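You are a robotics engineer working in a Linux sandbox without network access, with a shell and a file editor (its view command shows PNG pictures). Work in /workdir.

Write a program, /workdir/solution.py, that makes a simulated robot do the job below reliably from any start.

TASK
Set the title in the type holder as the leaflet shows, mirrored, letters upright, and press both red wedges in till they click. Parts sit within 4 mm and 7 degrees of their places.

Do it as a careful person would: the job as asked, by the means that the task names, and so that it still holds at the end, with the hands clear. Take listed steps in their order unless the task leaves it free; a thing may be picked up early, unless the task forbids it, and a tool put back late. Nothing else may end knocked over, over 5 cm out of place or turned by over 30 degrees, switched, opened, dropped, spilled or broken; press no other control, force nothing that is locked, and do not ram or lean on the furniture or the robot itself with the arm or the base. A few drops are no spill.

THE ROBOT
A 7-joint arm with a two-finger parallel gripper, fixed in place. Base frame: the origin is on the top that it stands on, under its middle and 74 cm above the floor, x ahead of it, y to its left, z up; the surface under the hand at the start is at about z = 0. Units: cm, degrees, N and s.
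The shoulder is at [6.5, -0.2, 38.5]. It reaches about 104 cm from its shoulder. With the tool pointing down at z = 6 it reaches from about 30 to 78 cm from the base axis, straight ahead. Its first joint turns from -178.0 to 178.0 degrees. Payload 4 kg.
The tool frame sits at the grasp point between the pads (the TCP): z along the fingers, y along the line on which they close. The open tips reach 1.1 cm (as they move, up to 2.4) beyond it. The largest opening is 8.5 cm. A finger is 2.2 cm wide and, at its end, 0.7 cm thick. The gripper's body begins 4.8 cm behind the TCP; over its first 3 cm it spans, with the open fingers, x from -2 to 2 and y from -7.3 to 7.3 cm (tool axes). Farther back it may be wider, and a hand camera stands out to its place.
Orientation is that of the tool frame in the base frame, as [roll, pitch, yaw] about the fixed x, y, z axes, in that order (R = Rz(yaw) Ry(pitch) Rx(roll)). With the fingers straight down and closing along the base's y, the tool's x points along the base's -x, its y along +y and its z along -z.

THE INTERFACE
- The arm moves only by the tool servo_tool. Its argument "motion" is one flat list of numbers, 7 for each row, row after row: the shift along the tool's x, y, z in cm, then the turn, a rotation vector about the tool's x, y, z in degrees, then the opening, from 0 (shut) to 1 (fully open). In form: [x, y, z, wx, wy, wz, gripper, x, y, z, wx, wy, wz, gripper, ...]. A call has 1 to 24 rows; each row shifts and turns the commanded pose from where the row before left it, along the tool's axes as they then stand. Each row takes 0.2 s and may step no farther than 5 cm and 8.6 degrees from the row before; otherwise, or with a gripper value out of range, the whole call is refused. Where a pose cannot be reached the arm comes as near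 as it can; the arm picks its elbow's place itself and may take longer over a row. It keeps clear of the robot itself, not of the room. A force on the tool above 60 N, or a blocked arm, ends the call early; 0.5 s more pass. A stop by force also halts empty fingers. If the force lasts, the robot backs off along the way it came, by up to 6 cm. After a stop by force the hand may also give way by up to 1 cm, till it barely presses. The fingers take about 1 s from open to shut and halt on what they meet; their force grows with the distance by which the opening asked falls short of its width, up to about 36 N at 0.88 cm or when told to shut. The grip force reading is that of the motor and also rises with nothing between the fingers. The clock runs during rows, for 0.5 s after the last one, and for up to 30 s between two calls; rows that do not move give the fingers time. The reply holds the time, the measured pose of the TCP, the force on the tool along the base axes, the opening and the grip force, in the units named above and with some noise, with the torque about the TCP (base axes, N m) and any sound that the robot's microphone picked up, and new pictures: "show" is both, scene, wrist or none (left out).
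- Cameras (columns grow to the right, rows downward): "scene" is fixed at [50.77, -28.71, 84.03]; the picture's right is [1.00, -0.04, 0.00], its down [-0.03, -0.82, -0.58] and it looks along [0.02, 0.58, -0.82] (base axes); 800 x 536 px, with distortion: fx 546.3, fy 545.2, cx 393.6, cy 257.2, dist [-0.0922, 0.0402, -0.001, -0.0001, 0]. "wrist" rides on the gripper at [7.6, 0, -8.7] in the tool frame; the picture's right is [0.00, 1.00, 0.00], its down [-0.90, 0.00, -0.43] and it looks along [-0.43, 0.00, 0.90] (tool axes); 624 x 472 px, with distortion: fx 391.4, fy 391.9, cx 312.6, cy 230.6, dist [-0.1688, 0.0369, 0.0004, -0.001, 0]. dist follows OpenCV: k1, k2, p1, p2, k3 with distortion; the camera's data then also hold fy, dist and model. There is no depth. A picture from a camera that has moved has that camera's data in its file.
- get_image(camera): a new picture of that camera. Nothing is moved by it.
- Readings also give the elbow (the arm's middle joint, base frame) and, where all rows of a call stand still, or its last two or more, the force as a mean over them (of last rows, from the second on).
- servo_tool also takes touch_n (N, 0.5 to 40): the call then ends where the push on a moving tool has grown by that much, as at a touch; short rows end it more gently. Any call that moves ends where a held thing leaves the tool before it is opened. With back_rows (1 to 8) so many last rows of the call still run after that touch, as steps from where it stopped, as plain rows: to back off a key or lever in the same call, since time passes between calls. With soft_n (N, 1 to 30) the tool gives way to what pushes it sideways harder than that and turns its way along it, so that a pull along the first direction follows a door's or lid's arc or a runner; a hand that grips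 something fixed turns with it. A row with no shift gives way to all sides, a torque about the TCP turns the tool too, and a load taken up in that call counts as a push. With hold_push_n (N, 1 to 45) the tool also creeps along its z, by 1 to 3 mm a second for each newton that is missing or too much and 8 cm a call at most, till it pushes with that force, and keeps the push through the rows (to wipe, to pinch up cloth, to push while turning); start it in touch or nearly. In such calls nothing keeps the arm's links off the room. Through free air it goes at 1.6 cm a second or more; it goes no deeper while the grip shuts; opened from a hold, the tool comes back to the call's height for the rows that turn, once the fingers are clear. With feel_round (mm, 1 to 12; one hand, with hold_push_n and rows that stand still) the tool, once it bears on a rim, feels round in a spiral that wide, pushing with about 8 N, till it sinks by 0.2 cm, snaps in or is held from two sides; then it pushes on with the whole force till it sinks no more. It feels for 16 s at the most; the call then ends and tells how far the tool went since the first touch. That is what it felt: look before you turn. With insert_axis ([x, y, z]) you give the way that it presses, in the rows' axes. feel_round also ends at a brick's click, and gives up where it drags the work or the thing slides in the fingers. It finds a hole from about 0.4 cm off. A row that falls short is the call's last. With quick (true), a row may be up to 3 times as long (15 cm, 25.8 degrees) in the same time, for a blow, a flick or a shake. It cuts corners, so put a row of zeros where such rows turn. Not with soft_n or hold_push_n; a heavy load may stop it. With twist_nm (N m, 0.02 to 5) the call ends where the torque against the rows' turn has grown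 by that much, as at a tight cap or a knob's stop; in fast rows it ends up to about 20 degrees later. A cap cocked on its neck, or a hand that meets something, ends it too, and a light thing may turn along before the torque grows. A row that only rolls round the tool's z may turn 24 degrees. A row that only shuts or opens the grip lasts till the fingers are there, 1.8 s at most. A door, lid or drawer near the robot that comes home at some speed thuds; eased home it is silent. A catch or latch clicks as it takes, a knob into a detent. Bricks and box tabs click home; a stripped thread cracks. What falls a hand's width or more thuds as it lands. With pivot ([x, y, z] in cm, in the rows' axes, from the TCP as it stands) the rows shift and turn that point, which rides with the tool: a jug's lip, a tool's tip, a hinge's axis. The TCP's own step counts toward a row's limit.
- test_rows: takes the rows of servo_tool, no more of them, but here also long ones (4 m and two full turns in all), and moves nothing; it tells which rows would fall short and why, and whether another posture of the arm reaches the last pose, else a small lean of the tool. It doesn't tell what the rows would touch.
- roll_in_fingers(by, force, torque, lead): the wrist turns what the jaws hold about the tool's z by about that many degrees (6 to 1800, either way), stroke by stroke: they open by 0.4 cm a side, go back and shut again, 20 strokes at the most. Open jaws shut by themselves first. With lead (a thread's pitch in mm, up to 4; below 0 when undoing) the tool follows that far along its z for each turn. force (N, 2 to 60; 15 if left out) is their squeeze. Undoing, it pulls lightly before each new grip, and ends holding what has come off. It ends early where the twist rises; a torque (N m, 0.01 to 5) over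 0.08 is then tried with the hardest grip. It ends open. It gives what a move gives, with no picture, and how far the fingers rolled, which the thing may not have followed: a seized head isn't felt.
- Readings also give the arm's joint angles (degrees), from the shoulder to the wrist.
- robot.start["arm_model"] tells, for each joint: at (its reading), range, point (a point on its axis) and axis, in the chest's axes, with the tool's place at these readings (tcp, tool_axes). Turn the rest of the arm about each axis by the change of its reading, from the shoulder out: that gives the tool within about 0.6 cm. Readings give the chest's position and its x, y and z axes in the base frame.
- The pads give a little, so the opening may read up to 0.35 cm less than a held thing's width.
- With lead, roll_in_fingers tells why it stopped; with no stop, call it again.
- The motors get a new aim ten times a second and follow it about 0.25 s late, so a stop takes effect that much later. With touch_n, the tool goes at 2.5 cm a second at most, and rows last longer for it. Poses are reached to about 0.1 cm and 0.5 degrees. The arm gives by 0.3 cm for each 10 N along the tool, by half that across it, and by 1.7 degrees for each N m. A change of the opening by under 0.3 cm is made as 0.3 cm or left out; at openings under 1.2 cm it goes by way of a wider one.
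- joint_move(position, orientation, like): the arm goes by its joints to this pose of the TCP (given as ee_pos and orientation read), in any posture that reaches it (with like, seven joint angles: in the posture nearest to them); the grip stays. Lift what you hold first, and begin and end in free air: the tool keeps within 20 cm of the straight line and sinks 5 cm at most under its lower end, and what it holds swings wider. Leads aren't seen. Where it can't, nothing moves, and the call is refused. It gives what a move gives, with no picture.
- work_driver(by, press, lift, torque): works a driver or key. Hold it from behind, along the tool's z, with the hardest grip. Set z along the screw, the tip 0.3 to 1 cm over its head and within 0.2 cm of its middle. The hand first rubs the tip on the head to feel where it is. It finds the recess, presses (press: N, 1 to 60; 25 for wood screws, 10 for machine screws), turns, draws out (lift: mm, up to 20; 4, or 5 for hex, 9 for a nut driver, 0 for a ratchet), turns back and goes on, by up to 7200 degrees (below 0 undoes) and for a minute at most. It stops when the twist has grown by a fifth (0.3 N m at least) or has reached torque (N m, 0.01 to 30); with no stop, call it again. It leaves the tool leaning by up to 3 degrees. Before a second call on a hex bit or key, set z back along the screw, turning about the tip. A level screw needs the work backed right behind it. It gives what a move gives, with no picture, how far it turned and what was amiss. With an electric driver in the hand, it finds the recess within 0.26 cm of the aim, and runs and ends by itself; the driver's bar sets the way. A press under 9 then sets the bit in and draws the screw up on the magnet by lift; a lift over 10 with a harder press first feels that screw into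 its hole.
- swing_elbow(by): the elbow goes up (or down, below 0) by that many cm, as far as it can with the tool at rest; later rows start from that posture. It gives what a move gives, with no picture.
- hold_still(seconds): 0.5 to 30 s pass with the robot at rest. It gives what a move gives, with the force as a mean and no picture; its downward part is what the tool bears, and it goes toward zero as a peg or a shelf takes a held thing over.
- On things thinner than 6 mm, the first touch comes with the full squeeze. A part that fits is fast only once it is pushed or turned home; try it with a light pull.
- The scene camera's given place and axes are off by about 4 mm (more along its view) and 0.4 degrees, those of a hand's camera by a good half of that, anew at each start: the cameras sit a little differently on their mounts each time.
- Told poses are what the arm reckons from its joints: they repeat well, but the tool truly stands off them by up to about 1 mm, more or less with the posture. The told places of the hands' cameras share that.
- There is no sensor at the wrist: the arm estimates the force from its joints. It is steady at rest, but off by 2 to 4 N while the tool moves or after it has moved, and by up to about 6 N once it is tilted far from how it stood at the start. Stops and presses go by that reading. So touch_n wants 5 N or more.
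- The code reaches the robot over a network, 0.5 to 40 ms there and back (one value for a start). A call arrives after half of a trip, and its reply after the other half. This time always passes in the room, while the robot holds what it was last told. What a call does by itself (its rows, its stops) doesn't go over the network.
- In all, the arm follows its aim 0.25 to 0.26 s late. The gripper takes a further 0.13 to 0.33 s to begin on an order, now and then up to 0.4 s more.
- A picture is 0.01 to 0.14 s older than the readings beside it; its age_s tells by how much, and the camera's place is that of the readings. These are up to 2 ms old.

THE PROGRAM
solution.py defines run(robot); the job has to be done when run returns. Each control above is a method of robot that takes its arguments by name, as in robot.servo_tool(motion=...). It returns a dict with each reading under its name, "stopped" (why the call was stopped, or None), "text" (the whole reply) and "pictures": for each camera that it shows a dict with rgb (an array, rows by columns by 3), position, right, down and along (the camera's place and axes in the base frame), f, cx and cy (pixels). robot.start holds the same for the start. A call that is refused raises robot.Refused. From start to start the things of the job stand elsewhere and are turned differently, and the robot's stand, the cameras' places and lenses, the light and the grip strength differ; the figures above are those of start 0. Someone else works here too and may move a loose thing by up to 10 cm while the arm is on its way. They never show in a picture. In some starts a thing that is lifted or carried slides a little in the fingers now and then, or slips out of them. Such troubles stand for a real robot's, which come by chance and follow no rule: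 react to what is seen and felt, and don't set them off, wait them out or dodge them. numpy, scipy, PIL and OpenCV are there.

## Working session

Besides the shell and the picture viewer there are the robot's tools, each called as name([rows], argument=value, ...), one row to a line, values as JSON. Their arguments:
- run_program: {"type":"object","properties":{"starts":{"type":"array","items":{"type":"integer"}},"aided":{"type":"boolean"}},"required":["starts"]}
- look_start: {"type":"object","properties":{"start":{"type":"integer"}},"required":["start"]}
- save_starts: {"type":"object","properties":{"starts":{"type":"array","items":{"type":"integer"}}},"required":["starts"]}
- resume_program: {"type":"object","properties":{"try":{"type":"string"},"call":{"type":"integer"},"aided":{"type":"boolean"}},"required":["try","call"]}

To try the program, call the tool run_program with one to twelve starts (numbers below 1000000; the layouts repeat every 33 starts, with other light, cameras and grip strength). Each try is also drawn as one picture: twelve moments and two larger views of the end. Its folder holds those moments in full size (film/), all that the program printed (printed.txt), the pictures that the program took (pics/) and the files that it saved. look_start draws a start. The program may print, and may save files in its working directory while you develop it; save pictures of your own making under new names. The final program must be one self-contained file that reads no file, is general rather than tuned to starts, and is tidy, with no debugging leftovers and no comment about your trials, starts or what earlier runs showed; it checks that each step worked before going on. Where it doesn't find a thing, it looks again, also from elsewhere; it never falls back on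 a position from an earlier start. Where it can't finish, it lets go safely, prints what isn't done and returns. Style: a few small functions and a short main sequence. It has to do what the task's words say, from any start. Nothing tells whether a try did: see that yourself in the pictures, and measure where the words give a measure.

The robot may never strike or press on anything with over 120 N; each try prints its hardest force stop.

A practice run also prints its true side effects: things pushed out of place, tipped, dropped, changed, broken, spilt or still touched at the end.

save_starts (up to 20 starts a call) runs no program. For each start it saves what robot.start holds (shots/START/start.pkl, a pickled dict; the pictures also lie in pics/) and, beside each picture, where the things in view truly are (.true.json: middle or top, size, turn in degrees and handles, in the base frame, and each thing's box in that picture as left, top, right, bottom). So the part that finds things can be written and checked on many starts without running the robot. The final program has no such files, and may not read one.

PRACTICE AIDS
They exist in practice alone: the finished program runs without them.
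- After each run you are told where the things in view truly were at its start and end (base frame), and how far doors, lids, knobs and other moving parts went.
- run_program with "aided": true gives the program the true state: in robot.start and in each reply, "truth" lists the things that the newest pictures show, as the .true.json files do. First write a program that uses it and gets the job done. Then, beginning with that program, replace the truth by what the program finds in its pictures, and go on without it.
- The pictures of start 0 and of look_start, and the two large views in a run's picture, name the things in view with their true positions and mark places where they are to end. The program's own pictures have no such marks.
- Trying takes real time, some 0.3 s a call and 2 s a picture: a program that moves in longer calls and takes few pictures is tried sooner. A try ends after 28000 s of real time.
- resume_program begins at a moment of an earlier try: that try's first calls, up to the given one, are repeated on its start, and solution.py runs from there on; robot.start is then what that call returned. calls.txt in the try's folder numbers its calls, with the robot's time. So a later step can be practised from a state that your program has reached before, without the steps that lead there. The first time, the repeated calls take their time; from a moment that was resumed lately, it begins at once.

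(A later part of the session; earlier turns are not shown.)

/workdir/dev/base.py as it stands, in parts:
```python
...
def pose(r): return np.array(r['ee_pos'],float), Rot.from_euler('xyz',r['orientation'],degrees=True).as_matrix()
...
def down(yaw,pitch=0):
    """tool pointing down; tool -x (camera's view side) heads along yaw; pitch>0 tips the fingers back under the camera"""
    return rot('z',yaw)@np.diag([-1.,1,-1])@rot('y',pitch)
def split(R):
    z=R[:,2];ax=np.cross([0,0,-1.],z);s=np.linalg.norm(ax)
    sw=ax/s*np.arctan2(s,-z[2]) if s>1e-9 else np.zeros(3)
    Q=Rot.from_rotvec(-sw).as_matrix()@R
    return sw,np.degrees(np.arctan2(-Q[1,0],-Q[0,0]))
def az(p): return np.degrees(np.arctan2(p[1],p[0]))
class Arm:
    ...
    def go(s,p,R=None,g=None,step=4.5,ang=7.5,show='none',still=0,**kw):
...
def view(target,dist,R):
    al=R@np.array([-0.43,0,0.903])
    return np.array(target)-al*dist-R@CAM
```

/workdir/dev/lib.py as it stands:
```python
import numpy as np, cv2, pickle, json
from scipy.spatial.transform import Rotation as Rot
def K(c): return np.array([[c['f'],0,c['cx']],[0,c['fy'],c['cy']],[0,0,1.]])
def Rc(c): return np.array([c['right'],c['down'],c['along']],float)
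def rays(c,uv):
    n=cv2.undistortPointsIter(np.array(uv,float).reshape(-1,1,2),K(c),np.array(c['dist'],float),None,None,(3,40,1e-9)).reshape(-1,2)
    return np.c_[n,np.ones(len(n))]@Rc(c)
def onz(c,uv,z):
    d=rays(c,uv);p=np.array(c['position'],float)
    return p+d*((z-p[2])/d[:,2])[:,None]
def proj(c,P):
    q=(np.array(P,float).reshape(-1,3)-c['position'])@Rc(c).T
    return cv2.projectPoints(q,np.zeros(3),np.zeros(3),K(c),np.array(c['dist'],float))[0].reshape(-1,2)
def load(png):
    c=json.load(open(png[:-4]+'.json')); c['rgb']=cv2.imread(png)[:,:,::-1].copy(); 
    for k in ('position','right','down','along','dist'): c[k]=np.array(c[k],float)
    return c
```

View /workdir/dev/m.png

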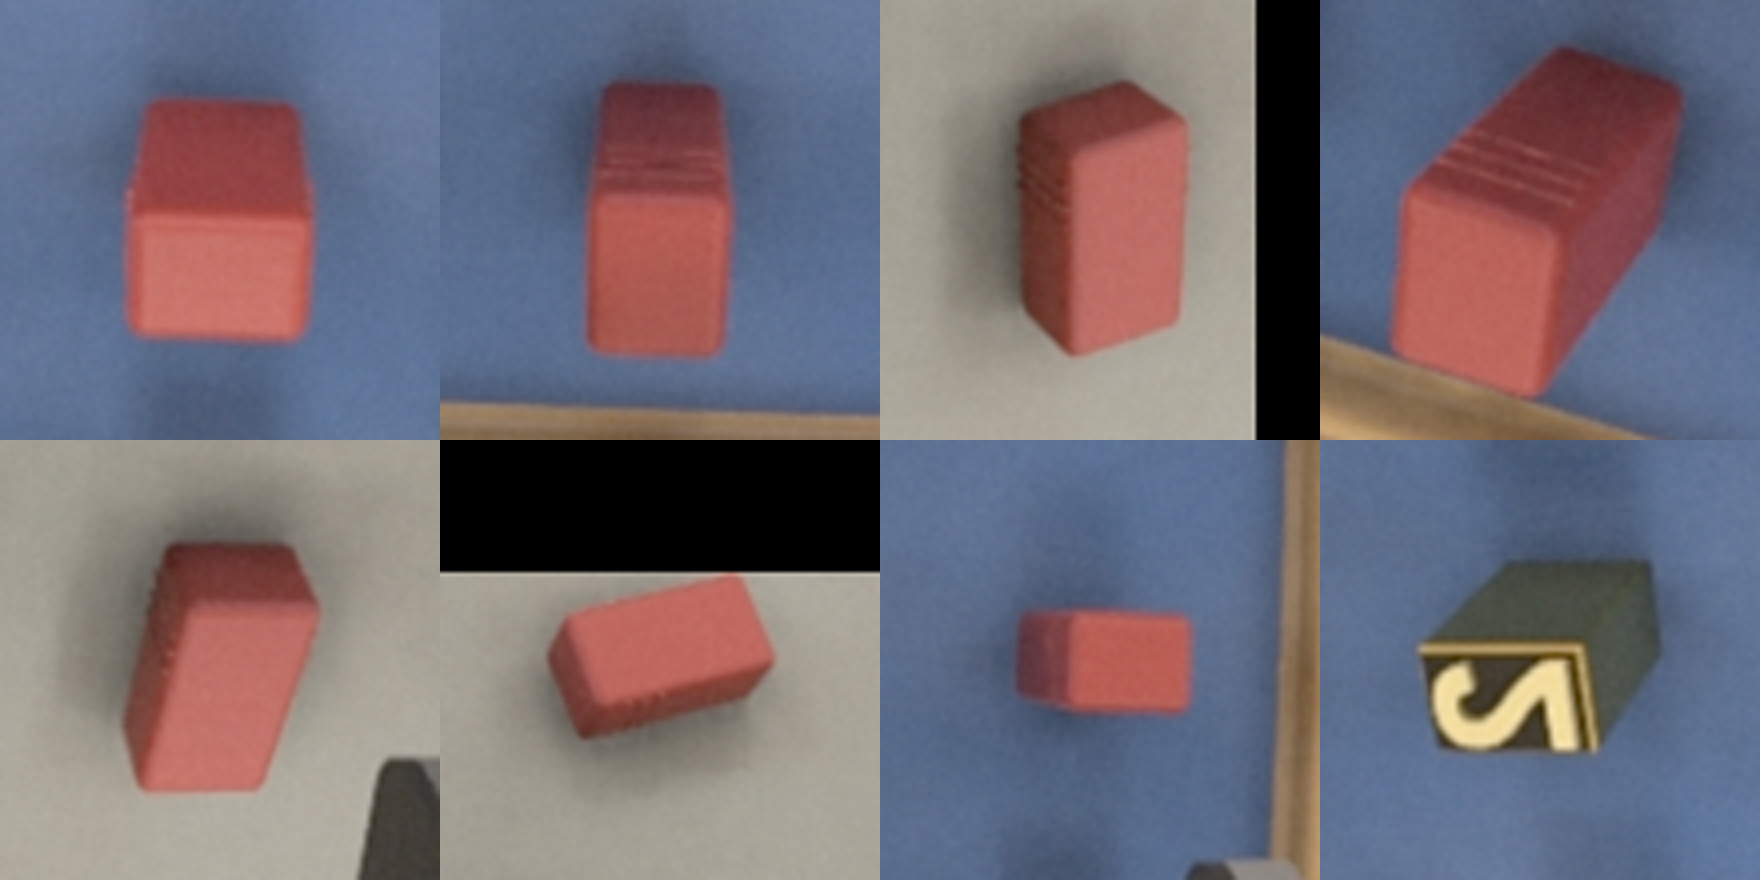

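```bash
cd /workdir; cat > dev/tab2.py <<'E'
import json,pickle,numpy as np
w=lambda a:(a+180)%360-180
for i in range(33):
    t=json.load(open(f'shots/{i}/pics/000_scene.true.json'))['things']
    P=[x for x in t if x['tilt']<10 and 'holder' not in x['name']]
    r=[np.hypot(x['centre'][0]-6,x['centre'][1]) for x in P]
    y=np.array([x['yaw'] for x in P]);d=w(y-y[0])
    h=t[0];azh=np.degrees(np.arctan2(h['centre'][1],h['centre'][0]-6))
    rel=[w(x['yaw']-np.degrees(np.arctan2(x['centre'][1],x['centre'][0]-6))) for x in P]
    L=[x for x in t if x['tilt']>10]
    print(i,'r %.0f..%.0f'%(min(r),max(r)),'dyaw',d.min(),d.max(),'rel %.0f..%.0f'%(min(rel),max(rel)),'H r %.0f rel %.0f'%(np.hypot(h['centre'][0]-6,h['centre'][1]),w(h['yaw']-azh)),[ (round(np.hypot(x['centre'][0]-6,x['centre'][1])),round(w(x['yaw']-np.degrees(np.arctan2(x['centre'][1],x['centre'][0]-6)))),x['foot_top_z'][1]) for x in L])
E
python3 dev/tab2.py; python3 -c "
import cv2,numpy as np
cv2.imwrite('dev/m.png',np.hstack([cv2.imread(f'shots/{i}/pics/000_scene.png') for i in (31,28)]))"
```

```text
0 r 24..74 dyaw -8.0 3.0 rel 9..54 H r 50 rel 3 [(86, -48, 1.4)]
1 r 21..73 dyaw -8.0 3.0 rel 10..61 H r 48 rel -73 [(79, 53, 1.4)]
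2 r 22..73 dyaw -8.0 3.0 rel 12..64 H r 45 rel 125 [(82, 142, 1.4)]
3 r 20..72 dyaw -8.0 3.0 rel 6..54 H r 48 rel -141 [(85, 67, 1.4)]
4 r 21..74 dyaw -8.0 3.0 rel 7..55 H r 47 rel 30 [(85, -77, 1.4)]
5 r 18..70 dyaw -8.0 3.0 rel 5..56 H r 47 rel 162 [(82, -33, 1.4)]
6 r 25..75 dyaw -8.0 3.0 rel 9..55 H r 48 rel 18 [(86, -48, 1.4)]
7 r 18..70 dyaw -8.0 3.0 rel 4..52 H r 45 rel 158 [(83, -91, 1.4), (80, 130, 1.4)]
8 r 22..74 dyaw -8.0 3.0 rel 9..58 H r 46 rel 147 [(82, 166, 1.4)]
9 r 18..69 dyaw -8.0 3.0 rel 5..56 H r 42 rel -76 [(80, 92, 1.4)]
10 r 17..67 dyaw -8.0 3.0 rel 8..62 H r 42 rel 35 [(79, 116, 1.4)]
11 r 23..76 dyaw -8.0 3.0 rel 8..54 H r 49 rel 144 []
12 r 21..72 dyaw -8.0 3.0 rel 7..54 H r 51 rel 105 [(82, 93, 1.4)]
13 r 23..72 dyaw -8.0 3.0 rel 10..58 H r 52 rel -25 [(86, -125, 1.4)]
14 r 21..71 dyaw -8.0 3.0 rel 10..60 H r 49 rel 154 [(80, 67, 1.4), (84, -59, 1.4)]
15 r 18..71 dyaw -8.0 3.0 rel -1..42 H r 44 rel 138 [(81, 46, 1.4)]
16 r 22..72 dyaw -8.0 3.0 rel 10..59 H r 47 rel -152 [(87, -166, 1.4), (82, 48, 1.4)]
17 r 18..70 dyaw -8.0 3.0 rel 4..52 H r 47 rel 115 [(83, 120, 1.4)]
18 r 20..72 dyaw -8.0 3.0 rel 2..46 H r 45 rel -149 [(85, -99, 1.4), (80, -54, 1.4)]
19 r 20..73 dyaw -8.0 3.0 rel -2..38 H r 51 rel -49 [(85, 67, 1.4), (81, 101, 1.4)]
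20 r 18..65 dyaw -8.0 3.0 rel 13..73 H r 44 rel -39 [(73, 169, 1.4), (79, 107, 1.4)]
21 r 18..65 dyaw -8.0 3.0 rel 13..72 H r 43 rel -121 [(78, -100, 1.4)]
22 r 21..72 dyaw -8.0 3.0 rel 7..55 H r 50 rel 119 [(80, 161, 1.4)]
23 r 22..73 dyaw -8.0 3.0 rel 8..55 H r 48 rel 147 [(83, -27, 1.4), (86, -158, 1.4)]
24 r 26..75 dyaw -8.0 3.0 rel -67..-19 H r 45 rel -155 [(76, -41, 1.4)]
25 r 23..71 dyaw -8.0 3.0 rel 12..63 H r 46 rel 137 [(84, 2, 1.4), (82, -153, 1.4)]
26 r 24..75 dyaw -8.0 3.0 rel 8..53 H r 52 rel -109 [(83, -72, 1.4)]
27 r 20..73 dyaw -8.0 3.0 rel 6..54 H r 45 rel -129 [(84, -39, 1.4)]
28 r 25..79 dyaw -8.0 3.0 rel -175..-126 H r 51 rel -51 []
29 r 19..72 dyaw -8.0 3.0 rel -0..42 H r 49 rel 84 [(84, 20, 1.4), (80, 105, 1.4)]
30 r 20..73 dyaw -8.0 3.0 rel 8..57 H r 47 rel 122 [(83, -36, 1.4)]
31 r 18..49 dyaw -8.0 3.0 rel -160..-60 H r 29 rel -135 [(29, 38, 1.4)]
32 r 18..72 dyaw -8.0 3.0 rel 0..44 H r 48 rel -61 [(80, -50, 1.4), (81, -159, 1.4)]
```

View /workdir/dev/m.png

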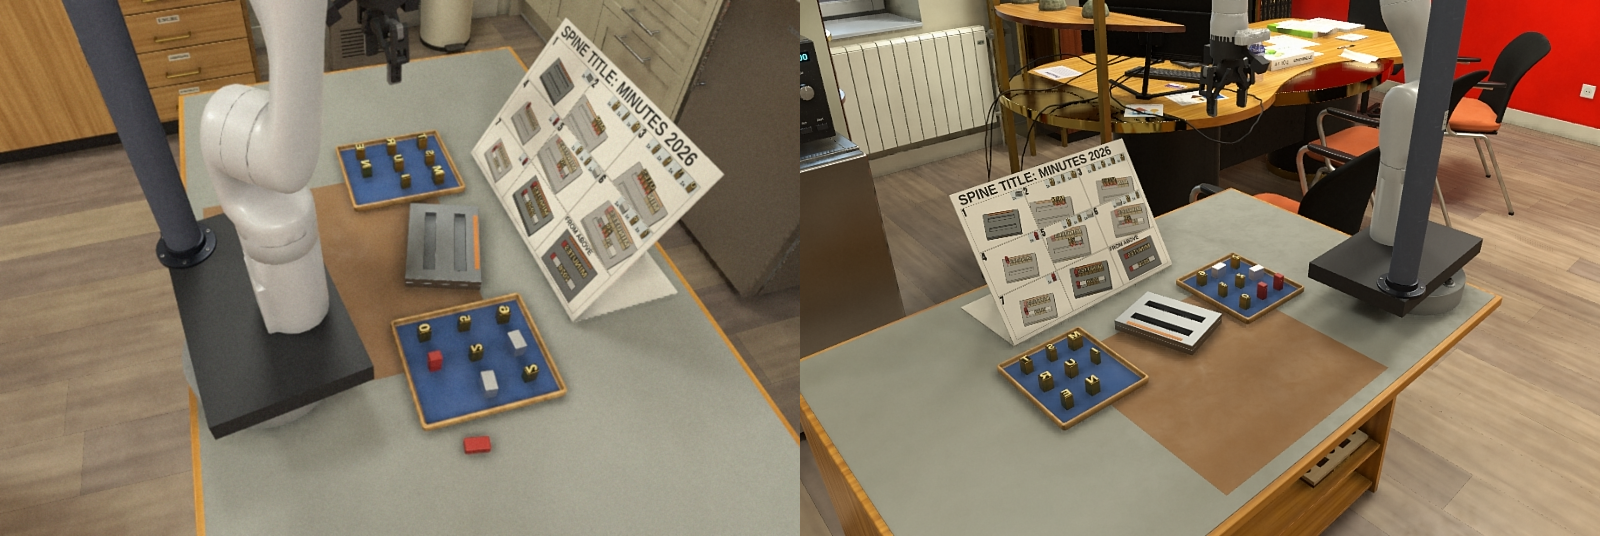

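```bash
cd /workdir; cat > dev/kin.py <<'E'
from scipy.optimize import least_squares
class Kin:
    def __init__(s,start):
        m=start['arm_model'];c=np.array(start['chest position']);A=np.array(start['chest axes'])
        s.at=np.array(m['at']);s.lim=np.array(m['range'])
        s.pt=c+np.array(m['point'])@A;s.ax=np.array(m['axis'])@A;s.ax/=np.linalg.norm(s.ax,axis=1)[:,None]
        s.tcp=c+np.array(m['tcp'])@A;s.R0=(np.array(m['tool_axes'])@A).T
    def fk(s,q):
        Rs=Rot.from_rotvec(s.ax*np.radians(q-s.at)[:,None]).as_matrix()
        R=np.eye(3);t=np.zeros(3);pts=[];axs=[]
        for i in range(7):
            pts.append(R@s.pt[i]+t);axs.append(R@s.ax[i])
            t=t+R@(s.pt[i]-Rs[i]@s.pt[i]);R=R@Rs[i]
        return R@s.tcp+t,R@s.R0,np.array(pts),np.array(axs)
    def ik(s,p,R,q,margin=6,n=60):
        q=np.array(q,float);lo,hi=s.lim[:,0]+margin,s.lim[:,1]-margin
        for k in range(n):
            t,Q,pts,axs=s.fk(q)
            e=np.r_[p-t,20*Rot.from_matrix(R@Q.T).as_rotvec()]
            J=np.radians(np.r_[np.cross(axs,t-pts).T,20*axs.T])
            W=np.diag([1,1,.15,1,1,1,1.])
            free=np.ones(7)
            for _ in range(3):
                Wf=W*free
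                dq=Wf@J.T@np.linalg.solve(J@Wf@J.T+2e-4*np.eye(6),e)
                hit=((q<=lo)&(dq<0))|((q>=hi)&(dq>0))
                if not hit.any():break
                free[hit]=0
            if np.linalg.norm(e)<.02:return q
            q=np.clip(q+dq*min(1,25/max(1e-9,np.abs(dq).max())),lo,hi)
        return None
E
cat > dev/t1.py <<'E'
exec(open('dev/base.py').read());exec(open('dev/kin.py').read())
import sys; sys.path.insert(0,'dev')
from lib import *
k=Kin(pickle.load(open('shots/0/start.pkl','rb')))
for i in range(1,6):
    d=pickle.load(open(f'shots/{i}/start.pkl','rb'));t,R,pts,_=k.fk(np.array(d['joint angles']));print(t-d['ee_pos'],Rot.from_matrix(R@pose(d)[1].T).as_rotvec(degrees=True))
print(np.round(k.fk(np.zeros(7))[2],2),np.round(k.fk(np.zeros(7))[3],2),k.fk(np.zeros(7))[:2])
for r in (15,17,19,21,23,25,27,66,68,70,72,74,76,78,80,84,88):
    ok=[l for l in range(-60,61,5) if k.ik(np.array([6+r,0,4.3]),down(180,l),[0,50,0,90,0,40,0],margin=2) is not None]
    print(r,ok[:1],ok[-1:])
def tri(obs):
    A=np.zeros((3,3));b=np.zeros(3)
    for i,px in obs:
        c=load(f'shots/{i}/pics/000_scene.png');d=rays(c,[px])[0];d/=np.linalg.norm(d);M=np.eye(3)-np.outer(d,d);A+=M;b+=M@c['position']
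    return np.linalg.solve(A,b)
print('front right top',tri([(31,(373,368)),(0,(106,496)),(5,(118,503))]))
print('front left top',tri([(28,(508,264)),(0,(154,275)),(5,(167,277))]))
for z in (8,10,12):
    print(z,onz(load('shots/31/pics/000_scene.png'),[(373,368),(213,427),(187,245)],z).round(1).tolist(),onz(load('shots/28/pics/000_scene.png'),[(508,264),(604,298),(682,238),(602,287)],z).round(1).tolist())
E
python3 dev/t1.py
```

```text
[0.00786935 0.05126651 0.01133923] [ 0.0934157  -0.02618305  0.03867267]
[ 0.00552536 -0.06358626 -0.01700535] [-0.07615346  0.03777513 -0.0483878 ]
[-0.09785092  0.03532283 -0.02265228] [-0.03236787  0.00208916  0.07988635]
[ 0.04599186 -0.04084945  0.01453698] [-0.11081894 -0.04898867  0.05590679]
[ 0.05038231 -0.01195012 -0.00315122] [ 0.05460935 -0.09866024 -0.12846541]
[[  6.     0.    25.63]
 [  6.    -0.54  38.46]
 [  6.    -1.17  59.51]
 [  6.    -0.53  80.54]
 [  6.     0.1  101.38]
 [  6.     0.12 111.97]
 [  6.     0.13 128.71]] [[ 0.  0.  1.]
 [-0.  1.  0.]
 [ 0. -0. -1.]
 [-0.  1. -0.]
 [ 0. -0. -1.]
 [-0.  1. -0.]
 [ 0.  0. -1.]] (array([  5.98930012,   0.1291238 , 142.92335498]), array([[-0.99999996,  0.00043608, -0.00016011],
       [-0.00043606, -0.99999996, -0.00001793],
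       [-0.00016014, -0.00001792,  1.00000001]]))
15 [-60] [-20]
17 [-60] [-20]
19 [-60] [-15]
21 [-60] [-10]
23 [-60] [-5]
25 [-60] [-5]
27 [-60] [0]
66 [-10] [60]
68 [-10] [60]
70 [-5] [60]
72 [0] [60]
74 [5] [60]
76 [5] [60]
78 [10] [60]
80 [15] [60]
84 [25] [60]
88 [30] [60]
front right top [ 12.71348881 -12.35830707   8.30926209]
front left top [13.201059   21.99209788  9.97366099]
8 [[12.6, -11.7, 8.0], [-8.4, -11.7, 8.0], [-5.7, 19.8, 8.0]] [[15.8, 19.5, 8.0], [-5.0, 17.6, 8.0], [-5.4, -17.1, 8.0], [-2.7, 14.2, 8.0]]
10 [[12.2, -12.8, 10.0], [-8.2, -12.8, 10.0], [-5.5, 17.7, 10.0]] [[13.8, 22.5, 10.0], [-6.4, 20.6, 10.0], [-6.8, -13.0, 10.0], [-4.2, 17.4, 10.0]]
12 [[11.8, -13.9, 12.0], [-8.0, -13.9, 12.0], [-5.4, 15.7, 12.0]] [[11.9, 25.5, 12.0], [-7.7, 23.7, 12.0], [-8.1, -9.0, 12.0], [-5.6, 20.5, 12.0]]
```

```bash
cd /workdir; cat > dev/arm2.py <<'E'
class Arm2(Arm):
    def __init__(s,robot):
        super().__init__(robot); s.k=Kin(robot.start)
    def plan(s,p,R):
        best=None
        for j7 in (-130,0,130):
            for j3 in (0,):
                q=s.k.ik(p,R,[-0+az(p-[6,0,0]),45,j3,95,0,40,j7])
                if q is not None:
                    c=abs(q[2])+max(0,abs(q[6])-150)+0.01*abs(q[6]-s.r['joint angles'][6])
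                    if best is None or c<best[0]: best=(c,q)
        return best[1]
    def jm(s,p,R):
        p=np.array(p,float);q=s.plan(p,R)
        t0=s.r['clock']
        s.r=s.robot.joint_move(position=p.tolist(),orientation=Rot.from_matrix(R).as_euler('xyz',degrees=True).tolist(),like=q.tolist())
        t,Q=pose(s.r)
        print('jm',np.round(p,2),'err',np.round(t-p,2),np.round(Rot.from_matrix(Q@R.T).as_rotvec(degrees=True),2),'like',q.round(),'J',s.r['joint angles'],s.r['stopped'],'dt',round(s.r['clock']-t0,1))
        s.p,s.R=p,R
    def snap(s,tag):
        r=s.go(s.p,show='wrist',still=1)
        pickle.dump({k:v for k,v in r.items()},open(tag+'.pkl','wb'))
        return r
E
cat dev/base.py dev/kin.py dev/arm2.py > solution.py; cat >> solution.py <<'E'
def run(robot):
    a=Arm2(robot)
    a.go(a.p+[0,0,3])
    H=np.array([51.2,21.7,2.4])
    a.jm([45,20,34],down(200))
    for i,yaw in enumerate((119,209,299)):
        a.jm(H+[0,0,12],down(yaw)); a.snap(f'cal{i}')
    for i,yaw in enumerate((299,209,119)):
        a.jm(view(H,19,down(yaw,20)),down(yaw,20)); a.snap(f'cal{i+3}')
    a.jm([58,5,12],down(200))
    for d in ([0.05,0,0],[0.05,0,0],[0.05,0,0],[0,0.03,0],[0,0.03,0],[0,0,0],[0,0,0],[-0.1,-0.1,0]):
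        a.go(a.p+d)
    for g in (0,1.8/8.5,3.5/8.5,1):
        a.go([58,5,4],g=g,still=7)
        a.snap(f'f{int(g*85)}')
        a.go([58,5,0.5],step=0.2,touch_n=6)
        print(robot.hold_still(seconds=0.5)['text'][:200])
    a.go([58,5,12],g=1)
    W=np.array([68.2,35.7,2.5])
    for i,(yaw,pt) in enumerate(((143,0),(233,0),(233,25),(143,-20))):
        R=down(yaw,pt)
        try: 
            a.jm(view(W,15.5,R)+[0,0,3],R); a.go(view(W,15.5,R),g=0.4); a.snap(f'w{i}');a.go(a.p+[0,0,5])
        except Exception as e: print('fail',i,e)
    W=np.array([79,46.3,0.7])
    for i,(yaw,pt) in enumerate(((210,35),(210,55),(240,50),(180,50))):
        R=down(yaw,pt)
        try: 
            a.jm(view(W,16,R)+[0,0,4],R); a.go(view(W,16,R),g=1); a.snap(f'l{i}');a.go(a.p+[0,0,4])
        except Exception as e: print('fail',i,e)
    a.jm([50,15,20],down(200))
    for i,(yaw,pt) in enumerate(((235,25),(145,25))):
        R=down(yaw,pt)
        a.jm(view([38.5,5.5,3.3],16,R),R); a.snap(f't{i}')
E
```

```text
(no output)
```

run_program(starts=[0], aided=true)

```text
start 0: the program crashed; ended at 155 s after 69 calls; force stops 0; side effects: none; picture: runs/006_start0/film.png
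truly, at the start (base frame, cm): type holder middle [51.2, 21.7, 1.2], turned 29.0 degrees; letter m type middle [35.6, 12.9, 1.9], turned 55.0 degrees; letter i type middle [40.6, 9.2, 1.9], turned 58.0 degrees; letter n type middle [42.4, 1.3, 1.9], turned 55.0 degrees; letter u type middle [37.5, 5.1, 1.9], turned 56.0 degrees; letter t type middle [29.4, 4.6, 1.9], turned 58.0 degrees; letter e type middle [39.3, -2.8, 1.9], turned 49.0 degrees; letter s type middle [32.5, 8.8, 1.9], turned 49.0 degrees; spacer block middle [58.3, 43.2, 1.8], turned 56.0 degrees; figure two type middle [61.4, 47.3, 1.9], turned 58.0 degrees; figure zero type middle [65.1, 31.6, 1.9], turned 56.0 degrees; figure two type middle [63.3, 39.5, 1.9], turned 55.0 degrees; figure six type middle [55.2, 39.0, 1.9], turned 47.0 degrees; spacer block middle [66.4, 43.6, 1.8], turned 47.0 degrees; locking wedge middle [68.2, 35.7, 2.2], turned 53.0 degrees; locking wedge middle [79.0, 46.3, 0.7], turned -16.0 degrees
truly, at the end (base frame, cm): type holder middle [51.2, 21.7, 1.2], turned 29.0 degrees; letter m type middle [35.6, 12.9, 1.9], turned 55.0 degrees; letter i type middle [40.6, 9.2, 1.9], turned 58.0 degrees; letter n type middle [42.4, 1.3, 1.9], turned 55.0 degrees; letter u type middle [37.5, 5.1, 1.9], turned 56.0 degrees; letter t type middle [29.4, 4.6, 1.9], turned 58.0 degrees; letter e type middle [39.3, -2.8, 1.9], turned 49.0 degrees; letter s type middle [32.5, 8.8, 1.9], turned 49.0 degrees; figure zero type middle [64.3, 35.4, 1.9], turned 68.0 degrees; figure six type middle [53.0, 40.7, 1.9], turned 59.0 degrees; spacer block middle [63.1, 47.5, 1.8], turned 59.0 degrees; locking wedge middle [66.5, 40.1, 2.2], turned 65.0 degrees; locking wedge middle [79.0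, 46.3, 0.7], turned -16.0 degrees; letter type tray middle [37.5, 5.1, 0.7], turned 53.0 degrees; letter r type middle [34.3, 0.9, 1.9], turned 47.0 degrees; figure five type middle [58.7, 38.0, 1.9], turned 61.0 degrees
rr [-0.   -0.05 -0.08] [-0.2  -0.12  0.17] F [0.8, -0.1, -1.4] w 8.51 0.1 J [36.0, 76.0, 4.6, 75.3, -3.2, -26.1, -3.3] None t 123.0
go [74.56 43.74  3.41] err [-0.   -0.07 -0.01] [-0.15 -0.2   0.17] F [1.4, -0.3, -0.8] w 8.51 0.1 J [36.0, 75.9, 4.6, 75.3, -3.2, -26.1, -3.3] None t 124.0
go [74.56 43.74  7.41] err [-0.    0.04  0.06] [-0.15 -0.2   0.17] F [0.9, 0.6, -1.0] w 8.51 0.1 J [36.0, 71.1, 4.5, 78.0, -3.1, -23.9, -3.0] None t 124.8
jm [76.57 42.09  7.84] err [-0.03  0.01 -0.  ] [ 0.05 -0.11  0.02] like [ 17.  74.  -8.  61. -79.  25. 113.] J [15.7, 74.6, -10.0, 61.3, -77.2, 23.9, 112.7] None dt 6.5
go [76.57 42.09  3.84] err [0.22 0.05 0.36] [ 0.22 -0.42 -0.01] F [0.2, -1.1, 0.0] w 8.51 0.1 J [14.9, 79.3, -12.2, 58.4, -78.5, 22.7, 116.9] None t 132.1
go [76.57 42.09  3.84] err [ 0.03 -0.02  0.04] [ 0.05 -0.11  0.02] F [0.1, -0.8, -0.6] w 8.51 0.0 J [14.9, 79.4, -12.1, 58.6, -78.4, 22.7, 116.7] None t 133.0
go [76.57 42.09  7.84] err [-0.12 -0.03 -0.18] [-0.12 -0.01  0.02] F [0.4, -1.7, -1.3] w 8.51 0.0 J [15.5, 74.8, -10.6, 61.3, -76.2, 23.5, 112.2] None t 133.8
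jm [74.13 46.3   7.84] err [-0.03 -0.01  0.05] [0.13 0.2  0.05] like [  49.   76.    7.   56.   70.   31. -107.] J [49.6, 75.7, 8.7, 56.5, 67.8, 29.8, -105.8] None dt 12.2
go [74.13 46.3   3.84] err [0.07 0.27 0.32] [ 0.32 -0.2   0.08] F [0.4, 1.5, -1.2] w 8.51 0.2 J [50.4, 80.4, 10.7, 53.5, 68.3, 28.7, -109.0] None t 146.8
go [74.13 46.3   3.84] err [-0.01  0.03 -0.02] [ 0.06 -0.   -0.12] F [0.0, 0.6, -1.4] w 8.51 0.2 J [50.3, 80.5, 10.6, 53.6, 68.2, 28.8, -108.9] None t 147.7
go [74.13 46.3   7.84] err [-0.06 -0.12 -0.27] [ 0.   0.3 -0.1] F [1.3, 0.4, -1.7] w 8.51 0.0 J [49.8, 76.0, 9.4, 56.4, 66.9, 29.7, -105.6] None t 148.5
jm [50. 15. 20.] err [0.03 0.01 0.08] [-0.28 -0.1  -0.1 ] like [ 19.  35.  -0. 100.   0.  45.   1.] J [18.2, 34.9, -0.9, 99.5, 1.1, 45.7, 0.1] None dt 6.1
Traceback (most recent call last):
  File "solution.py", line 133, in run
    a.jm(view([38.5,5.5,3.3],16,R),R); a.snap(f't{i}')
    ~~~~^^^^^^^^^^^^^^^^^^^^^^^^^^^^^
  File "solution.py", line 90, in jm
    p=np.array(p,float);q=s.plan(p,R)
                          ~~~~~~^^^^^
  File "solution.py", line 88, in plan
    return best[1]
           ~~~~^^^
TypeError: 'NoneType' object is not subscriptable
```

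```bash
cd /workdir; grep -v '^\(joint\|elbow\|chest\|grip\|wrist\|orient\|clock\|$\)' runs/006_start0/printed.txt | cut -c1-210 | head -75; ls runs/006_start0
```

```text
go [29.82 44.28 37.4 ] err [ 0.   -0.08  0.06] [0. 0. 0.] F [-0.3, 0.3, -0.7] w 8.51 0.0 J [68.0, 27.8, 10.6, 76.0, -5.1, 76.7, 122.6] None t 1.2
jm [45. 20. 34.] err [ 0.   -0.04  0.04] [0.15 0.16 0.2 ] like [27. 21.  1. 93. -0. 66. -7.] J [27.6, 21.0, 1.1, 93.0, -0.7, 66.1, -6.1] None dt 7.3
jm [51.2 21.7 14.4] err [ 0.04  0.   -0.05] [-0.1   0.17  0.3 ] like [ 23.  44.  -4.  94.   5.  42. -90.] J [23.5, 44.2, -3.1, 93.9, 3.2, 42.1, -88.8] None dt 4.9
go [51.2 21.7 14.4] err [ 0.04  0.01 -0.02] [-0.05  0.09  0.3 ] F [0.5, 1.1, 0.6] w 8.51 0.2 J [23.5, 44.2, -3.1, 93.9, 3.2, 42.1, -88.8] None t 14.3
jm [51.2 21.7 14.4] err [-0.01 -0.02 -0.02] [-0.18 -0.1  -0.2 ] like [25. 44. -0. 94.  0. 42.  3.] J [24.9, 44.0, -1.1, 94.3, 1.6, 41.8, 1.8] None dt 5.3
go [51.2 21.7 14.4] err [-0.01 -0.01 -0.02] [-0.26 -0.14 -0.3 ] F [0.5, 0.5, -1.0] w 8.51 0.1 J [24.9, 44.0, -1.1, 94.3, 1.6, 41.8, 1.8] None t 20.6
jm [51.2 21.7 14.4] err [0.03 0.04 0.  ] [ 0.05 -0.09  0.2 ] like [28. 44.  4. 94. -4. 42. 97.] J [25.9, 43.9, 0.6, 94.4, -0.7, 41.6, 94.3] None dt 5.4
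go [51.2 21.7 14.4] err [0.03 0.02 0.  ] [ 0.05 -0.09  0.2 ] F [-0.1, -0.7, -0.1] w 8.51 0.0 J [25.9, 43.9, 0.7, 94.4, -0.6, 41.6, 94.2] None t 26.9
jm [52.34 19.64 10.54] err [ 0.01 -0.04  0.02] [-0.04 -0.13 -0.03] like [ 10.  52.  -2.  90. -24.  47. 126.] J [10.2, 52.0, -1.8, 90.1, -24.4, 46.8, 125.8] None dt 2.3
go [52.34 19.64 10.54] err [-0.   -0.01  0.05] [-0.04 -0.13 -0.03] F [-0.4, 0.6, -0.1] w 8.51 0.1 J [10.2, 51.9, -1.8, 90.1, -24.4, 46.8, 125.8] None t 30.2
jm [49.14 20.56 10.54] err [-0.06  0.    0.01] [-0.08 -0.05 -0.03] like [ 22.  42.  -3. 121.  -1.  -3.   6.] J [22.1, 42.2, -3.2, 121.3, -10.0, -3.4, 15.0] None dt 6.7
go [49.14 20.56 10.54] err [-0.04  0.    0.01] [-0.08 -0.05 -0.03] F [1.2, -0.3, 0.0] w 8.51 0.2 J [22.1, 42.2, -3.2, 121.2, -10.0, -3.4, 15.0] None t 37.9
jm [50.06 23.76 10.54] err [ 0.01 -0.03 -0.05] [0.17 0.1  0.2 ] like [  41.   51.    2.   93.   27.   43. -122.] J [42.5, 50.7, 4.0, 93.6, 24.7, 42.3, -120.0] None dt 7.5
go [50.06 23.76 10.54] err [ 0.01 -0.03 -0.04] [0.17 0.1  0.1 ] F [0.8, 1.7, -0.6] w 8.51 0.1 J [42.5, 50.7, 4.0, 93.6, 24.7, 42.3, -120.0] None t 46.4
jm [58.  5. 12.] err [-0.01  0.03 -0.07] [-0.26  0.12 -0.1 ] like [ 4. 48. -1. 90.  2. 42. 13.] J [4.4, 48.5, -1.8, 90.0, 2.4, 41.8, 12.5] None dt 7.4
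go [58.05  5.   12.  ] err [ 0.03  0.02 -0.05] [-0.26  0.12 -0.1 ] F [-0.1, 1.0, -0.5] w 8.51 0.1 J [4.4, 48.5, -1.8, 89.8, 2.4, 41.9, 12.5] None t 54.6
go [58.1  5.  12. ] err [-0.05  0.02 -0.03] [-0.26  0.12 -0.1 ] F [-0.1, 1.5, 0.0] w 8.51 0.1 J [4.5, 48.5, -1.8, 89.8, 2.4, 41.9, 12.5] None t 55.3
go [58.15  5.   12.  ] err [ 0.01  0.01 -0.03] [-0.26  0.12 -0.1 ] F [-1.1, 1.0, -0.4] w 8.51 0.1 J [4.4, 48.6, -1.8, 89.6, 2.4, 42.0, 12.5] None t 56.0
go [58.15  5.03 12.  ] err [ 0.01 -0.02 -0.03] [-0.26  0.12 -0.1 ] F [-1.1, 1.2, -0.4] w 8.51 0.1 J [4.4, 48.6, -1.8, 89.6, 2.4, 42.0, 12.5] None t 56.8
go [58.15  5.06 12.  ] err [ 0.01 -0.05 -0.02] [-0.26  0.12 -0.1 ] F [-0.9, 1.2, -0.4] w 8.51 0.0 J [4.4, 48.6, -1.8, 89.6, 2.4, 42.0, 12.5] None t 57.5
go [58.15  5.06 12.  ] err [ 0.01 -0.05 -0.02] [-0.26  0.12 -0.1 ] F [-1.0, 1.2, -0.5] w 8.51 0.2 J [4.4, 48.6, -1.8, 89.6, 2.4, 42.0, 12.5] None t 58.2
go [58.15  5.06 12.  ] err [ 0.01 -0.05 -0.02] [-0.26  0.12 -0.1 ] F [-0.9, 1.2, -0.5] w 8.51 0.1 J [4.4, 48.6, -1.8, 89.6, 2.4, 42.0, 12.5] None t 59.0
go [58.05  4.96 12.  ] err [ 0.   -0.05 -0.04] [-0.26  0.12 -0.1 ] F [0.4, -0.2, -0.7] w 8.51 0.0 J [4.3, 48.5, -1.8, 89.9, 2.4, 41.8, 12.6] None t 59.7
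go [58.  5.  4.] err [-0.01 -0.03 -0.04] [-0. -0.  0.] F [-1.0, 0.8, -1.0] w 0.0 26.8 J [4.3, 57.1, -1.6, 90.3, 2.5, 32.6, 12.6] None t 62.0
go [58.  5.  4.] err [-0.01 -0.03 -0.04] [-0. -0.  0.] F [-0.9, 0.9, -1.1] w 0.0 26.1 J [4.3, 57.1, -1.6, 90.3, 2.5, 32.6, 12.6] None t 63.0
go [58.   5.   0.5] err [ 0.01 -0.02  1.87] [-0. -0.  0.] F [-0.4, 0.4, 1.2] w 0.0 26.7 J [4.4, 58.9, -1.6, 90.0, 2.6, 31.2, 12.5] stopped in row 11: the force on the tool changed by as much as was asked; the c
ee_pos: [58.01, 4.98, 2.37]
stopped in row 11: the force on the tool changed by as much as was asked; the commanded pose now lies on the row's line, as far along as the tool got
ee_pos: [58.02, 4.99, 2.37]
mean force: [-0.26, 0.4, 1.02]
go [58.  5.  4.] err [-0.02  0.    0.  ] [0. 0. 0.] F [0.0, 0.8, -0.7] w 1.81 0.0 J [4.3, 57.0, -1.7, 90.3, 2.6, 32.7, 12.5] None t 68.8
go [58.  5.  4.] err [-0.01  0.    0.  ] [0. 0. 0.] F [-0.1, 0.9, -0.7] w 1.81 0.1 J [4.3, 57.0, -1.7, 90.3, 2.6, 32.7, 12.5] None t 69.8
go [58.   5.   0.5] err [-0.08 -0.01  1.92] [0. 0. 0.] F [0.2, 0.2, 0.3] w 1.81 0.1 J [4.4, 58.8, -1.6, 90.1, 2.6, 31.1, 12.5] stopped in row 11: the force on the tool changed by as much as was asked; the comma
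ee_pos: [57.92, 4.99, 2.42]
stopped in row 11: the force on the tool changed by as much as was asked; the commanded pose now lies on the row's line, as far along as the tool got
ee_pos: [57.94, 4.99, 2.42]
mean force: [0.0, 0.11, 0.73]
joi
go [58.  5.  4.] err [ 0.09  0.02 -0.03] [0. 0. 0.] F [-1.1, 0.0, -0.6] w 3.48 0.2 J [4.4, 57.1, -1.7, 90.1, 2.6, 32.8, 12.5] None t 75.7
go [58.  5.  4.] err [ 0.09  0.02 -0.02] [0. 0. 0.] F [-1.0, 0.1, -0.6] w 3.48 0.0 J [4.4, 57.1, -1.7, 90.1, 2.6, 32.8, 12.5] None t 76.7
go [58.   5.   0.5] err [0.06 0.01 1.79] [0. 0. 0.] F [-0.8, 0.8, 1.1] w 3.48 0.1 J [4.4, 59.0, -1.6, 89.9, 2.7, 31.2, 12.4] stopped in row 11: the force on the tool changed by as much as was asked; the command
ee_pos: [58.06, 5.01, 2.29]
stopped in row 11: the force on the tool changed by as much as was asked; the commanded pose now lies on the row's line, as far along as the tool got
ee_pos: [58.07, 5.01, 2.29]
mean force: [-0.8, 0.82, 0.94]
go [58.  5.  4.] err [0.01 0.02 0.02] [ 0.03 -0.09  0.  ] F [0.4, 0.9, -1.1] w 8.51 0.1 J [4.4, 57.0, -1.7, 90.4, 2.7, 32.6, 12.5] None t 82.7
go [58.  5.  4.] err [0.01 0.02 0.02] [ 0.03 -0.09  0.  ] F [0.4, 1.1, -1.0] w 8.51 0.0 J [4.4, 57.0, -1.7, 90.4, 2.7, 32.6, 12.5] None t 83.6
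go [58.   5.   0.5] err [-0.03  0.03  0.58] [0. 0. 0.] F [-0.4, 0.5, 0.7] w 8.51 0.2 J [4.4, 60.4, -1.6, 89.8, 2.7, 29.8, 12.4] stopped in row 18: the force on the tool changed by as much as was asked; the comm
ee_pos: [57.97, 5.03, 1.08]
stopped in row 18: the force on the tool changed by as much as was asked; the commanded pose now lies on the row's line, as far along as the tool got
ee_pos: [57.98, 5.04, 1.09]
mean force: [-0.23, 0.48, 0.33]
go [58.  5. 12.] err [ 0.08 -0.02  0.  ] [ 0.07 -0.19  0.  ] F [0.7, -0.3, -0.1] w 8.51 0.1 J [4.0, 48.3, -2.3, 90.2, 2.6, 41.3, 12.6] None t 90.0
jm [67.45 36.26 10.8 ] err [-0.   -0.   -0.03] [ 0.26  0.18 -0.1 ] like [ 29.  76.  -5.  28.   5.  77. -69.] J [29.5, 75.8, -4.2, 27.5, 3.8, 76.8, -68.5] None dt 4.8
go [67.45 36.26  7.8 ] err [-0.   -0.01 -0.05] [-0.02  0.14 -0.2 ] F [0.2, 1.0, 0.0] w 3.44 0.1 J [29.6, 78.1, -3.9, 27.8, 3.9, 74.3, -68.6] None t 96.2
go [67.45 36.26  7.8 ] err [ 0.01 -0.    0.  ] [-0.   0.  -0.2] F [0.0, 1.1, 0.2] w 3.44 0.2 J [29.6, 78.0, -3.9, 27.8, 3.9, 74.3, -68.6] None t 97.2
go [67.45 36.26 12.8 ] err [ 0.01 -0.02 -0.04] [-0.   0.  -0.2] F [-0.9, 1.0, -0.7] w 3.44 0.1 J [29.7, 74.5, -3.8, 26.7, 3.7, 78.8, -68.5] None t 98.2
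jm [67.64 34.95 10.8 ] err [ 0.01  0.03 -0.02] [-0.2 -0.1 -0.1] like [29. 74. -2. 31.  2. 75. 23.] J [29.0, 74.5, -2.2, 30.4, 2.4, 75.2, 22.6] None dt 5.3
go [67.64 34.95  7.8 ] err [0.12 0.08 0.32] [-0.02 -0.36 -0.1 ] F [0.3, 0.3, 0.5] w 3.44 0.0 J [29.0, 76.3, -2.2, 31.1, 2.5, 72.4, 22.6] None t 104.3
go [67.64 34.95  7.8 ] err [-0.05  0.03  0.  ] [-0.2 -0.1 -0.1] F [0.1, 0.4, -0.3] w 3.44 0.0 J [29.0, 76.5, -2.2, 31.3, 2.5, 72.3, 22.6] None t 105.2
go [67.64 34.95 12.8 ] err [-0.02  0.04  0.  ] [-0.2 -0.1 -0.1] F [-0.3, -0.4, -1.1] w 3.44 0.1 J [29.0, 73.0, -2.3, 30.1, 2.5, 77.0, 22.6] None t 106.2
jm [66.34 33.24  9.91] err [-0.03 -0.02  0.02] [ 0.16  0.22 -0.07] like [ 26.  58.   4.  79. -37.  26.  61.] J [25.0, 57.8, 3.3, 78.9, -36.5, 25.7, 59.8] None dt 3.3
go [66.34 33.24  6.91] err [ 0.01 -0.08 -0.07] [ 0.08 -0.06 -0.  ] F [0.0, -1.3, -0.1] w 3.44 0.0 J [23.9, 61.0, 1.2, 78.7, -36.8, 22.2, 61.6] None t 110.3
go [66.34 33.24  6.91] err [ 0.01 -0.04 -0.01] [ 0.11 -0.19 -0.04] F [0.3, -0.3, -0.9] w 3.44 0.1 J [23.9, 60.9, 1.1, 78.9, -36.8, 21.9, 61.6] None t 111.2
go [66.34 33.24 11.91] err [-0.    0.    0.03] [ 0.03 -0.13  0.06] F [-0.2, -0.4, -1.4] w 3.44 0.1 J [25.5, 55.8, 3.9, 79.1, -34.9, 27.0, 58.0] None t 112.2
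fail 3 'NoneType' object is not subscriptable
jm [75.63 44.36  9.  ] err [ 0.06 -0.01  0.07] [0.04 0.26 0.01] like [34. 70.  2. 57.  2. 19. -5.] J [33.6, 69.8, 1.6, 56.2, 1.2, 19.2, -4.6] None dt 4.0
go [75.63 44.36  5.  ] err [-0.04  0.03 -0.01] [-0.07 -0.04 -0.06] F [-0.5, 0.4, -1.3] w 8.51 0.0 J [34.0, 73.8, 2.1, 55.2, 1.1, 16.0, -5.0] None t 117.6
go [75.63 44.36  5.  ] err [-0.04  0.02 -0.04] [-0.07 -0.04 -0.06] F [-0.5, 0.3, -1.4] w 8.51 0.1 J [34.0, 73.8, 2.1, 55.2, 1.1, 16.0, -5.0] None t 118.5
go [75.63 44.36  9.  ] err [-0.12 -0.1  -0.2 ] [-0.22  0.22 -0.06] F [0.5, -0.8, -1.0] w 8.51 0.1 J [33.8, 69.9, 1.9, 56.5, 1.2, 18.9, -4.8] None t 119.3
jm [74.56 43.74  7.41] err [-0.01 -0.02  0.01] [-0.15  0.38  0.18] like [ 36.  71.   5.  78.  -3. -24.  -4.] J [35.8, 70.9, 4.3, 77.9, -2.7, -23.3, -3.3] None dt 2.8
go [74.56 43.74  3.41] err [-0.   -0.05 -0.08] [-0.2  -0.12  0.17] F [0.8, -0.1, -1.4] w 8.51 0.1 J [36.0, 76.0, 4.6, 75.3, -3.2, -26.1, -3.3] None t 123.0
go [74.56 43.74  3.41] err [-0.   -0.07 -0.01] [-0.15 -0.2   0.17] F [1.4, -0.3, -0.8] w 8.51 0.1 J [36.0, 75.9, 4.6, 75.3, -3.2, -26.1, -3.3] None t 124.0
go [74.56 43.74  7.41] err [-0.    0.04  0.06] [-0.15 -0.2   0.17] F [0.9, 0.6, -1.0] w 8.51 0.1 J [36.0, 71.1, 4.5, 78.0, -3.1, -23.9, -3.0] None t 124.8
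jm [76.57 42.09  7.84] err [-0.03  0.01 -0.  ] [ 0.05 -0.11  0.02] like [ 17.  74.  -8.  61. -79.  25. 113.] J [15.7, 74.6, -10.0, 61.3, -77.2, 23.9, 112.7] None dt 6.5
cal0.pkl
cal1.pkl
cal2.pkl
cal3.pkl
cal4.pkl
cal5.pkl
calls.txt
f0.pkl
f18.pkl
f35.pkl
f85.pkl
film
film.png
l0.pkl
l1.pkl
l2.pkl
l3.pkl
pics
printed.txt
solution.py
w0.pkl
w1.pkl
w2.pkl
```

```bash
cd /workdir; python3 -c "
import cv2,pickle,numpy as np
ims=[pickle.load(open(f'runs/006_start0/{n}.pkl','rb'))['pictures']['wrist']['rgb'][:,:,::-1] for n in 'cal1 f18 w0 w1 w2 l0 l1 l2 l3'.split()]
cv2.imwrite('dev/m.png',np.vstack([np.hstack(ims[k:k+3]) for k in (0,3,6)]))
for n in 'cal0 cal1 cal2 cal3 cal4 cal5 f0 f85 w0 w1 w2 l0 l1 l2 l3'.split():
    d=pickle.load(open(f'runs/006_start0/{n}.pkl','rb'))
    print(n,d['clock'],[(t['centre'],t['yaw']) for t in d['truth'] if 'zero' in t['name'] or 'six' in t['name'] or 'figure type tray' in t['name']])
print(d.keys())
"
```

```text
cal0 14.3 [([65.1, 31.6, 1.9], 56.0), ([55.2, 39.0, 1.9], 47.0)]
cal1 20.6 [([65.1, 31.6, 1.9], 56.0), ([55.2, 39.0, 1.9], 47.0)]
cal2 26.9 [([65.1, 31.6, 1.9], 56.0), ([55.2, 39.0, 1.9], 47.0)]
cal3 30.2 [([65.1, 31.6, 1.9], 56.0), ([55.2, 39.0, 1.9], 47.0)]
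cal4 37.9 [([65.1, 31.6, 1.9], 56.0), ([55.2, 39.0, 1.9], 47.0)]
cal5 46.4 [([65.1, 31.6, 1.9], 56.0), ([55.2, 39.0, 1.9], 47.0)]
f0 63.0 [([65.1, 31.6, 1.9], 56.0), ([55.2, 39.0, 1.9], 47.0)]
f85 83.6 [([65.1, 31.6, 1.9], 56.0), ([55.2, 39.0, 1.9], 47.0)]
w0 97.2 [([65.1, 31.6, 1.9], 56.0), ([55.2, 39.0, 1.9], 47.0)]
w1 105.2 [([65.1, 31.6, 1.9], 56.0), ([55.2, 39.0, 1.9], 47.0)]
w2 111.2 [([65.1, 31.6, 1.9], 56.0), ([55.2, 39.0, 1.9], 47.0)]
l0 118.5 [([65.1, 31.6, 1.9], 56.0), ([55.2, 39.0, 1.9], 47.0)]
l1 124.0 [([65.1, 31.6, 1.9], 56.0), ([55.2, 39.0, 1.9], 47.0)]
l2 133.0 [([65.1, 31.6, 1.9], 56.0), ([55.2, 39.0, 1.9], 47.0)]
l3 147.7 [([64.3, 35.4, 1.9], 68.0), ([53.0, 40.7, 1.9], 59.0)]
dict_keys(['stopped', 'text', 'clock', 'ee_pos', 'orientation', 'wrist_force', 'mean force', 'wrist_torque', 'grip_width', 'grip_force', 'joint angles', 'elbow', "joints allow a turn about the tool's z of", 'chest position', 'chest axes', 'truth', 'pictures'])
```

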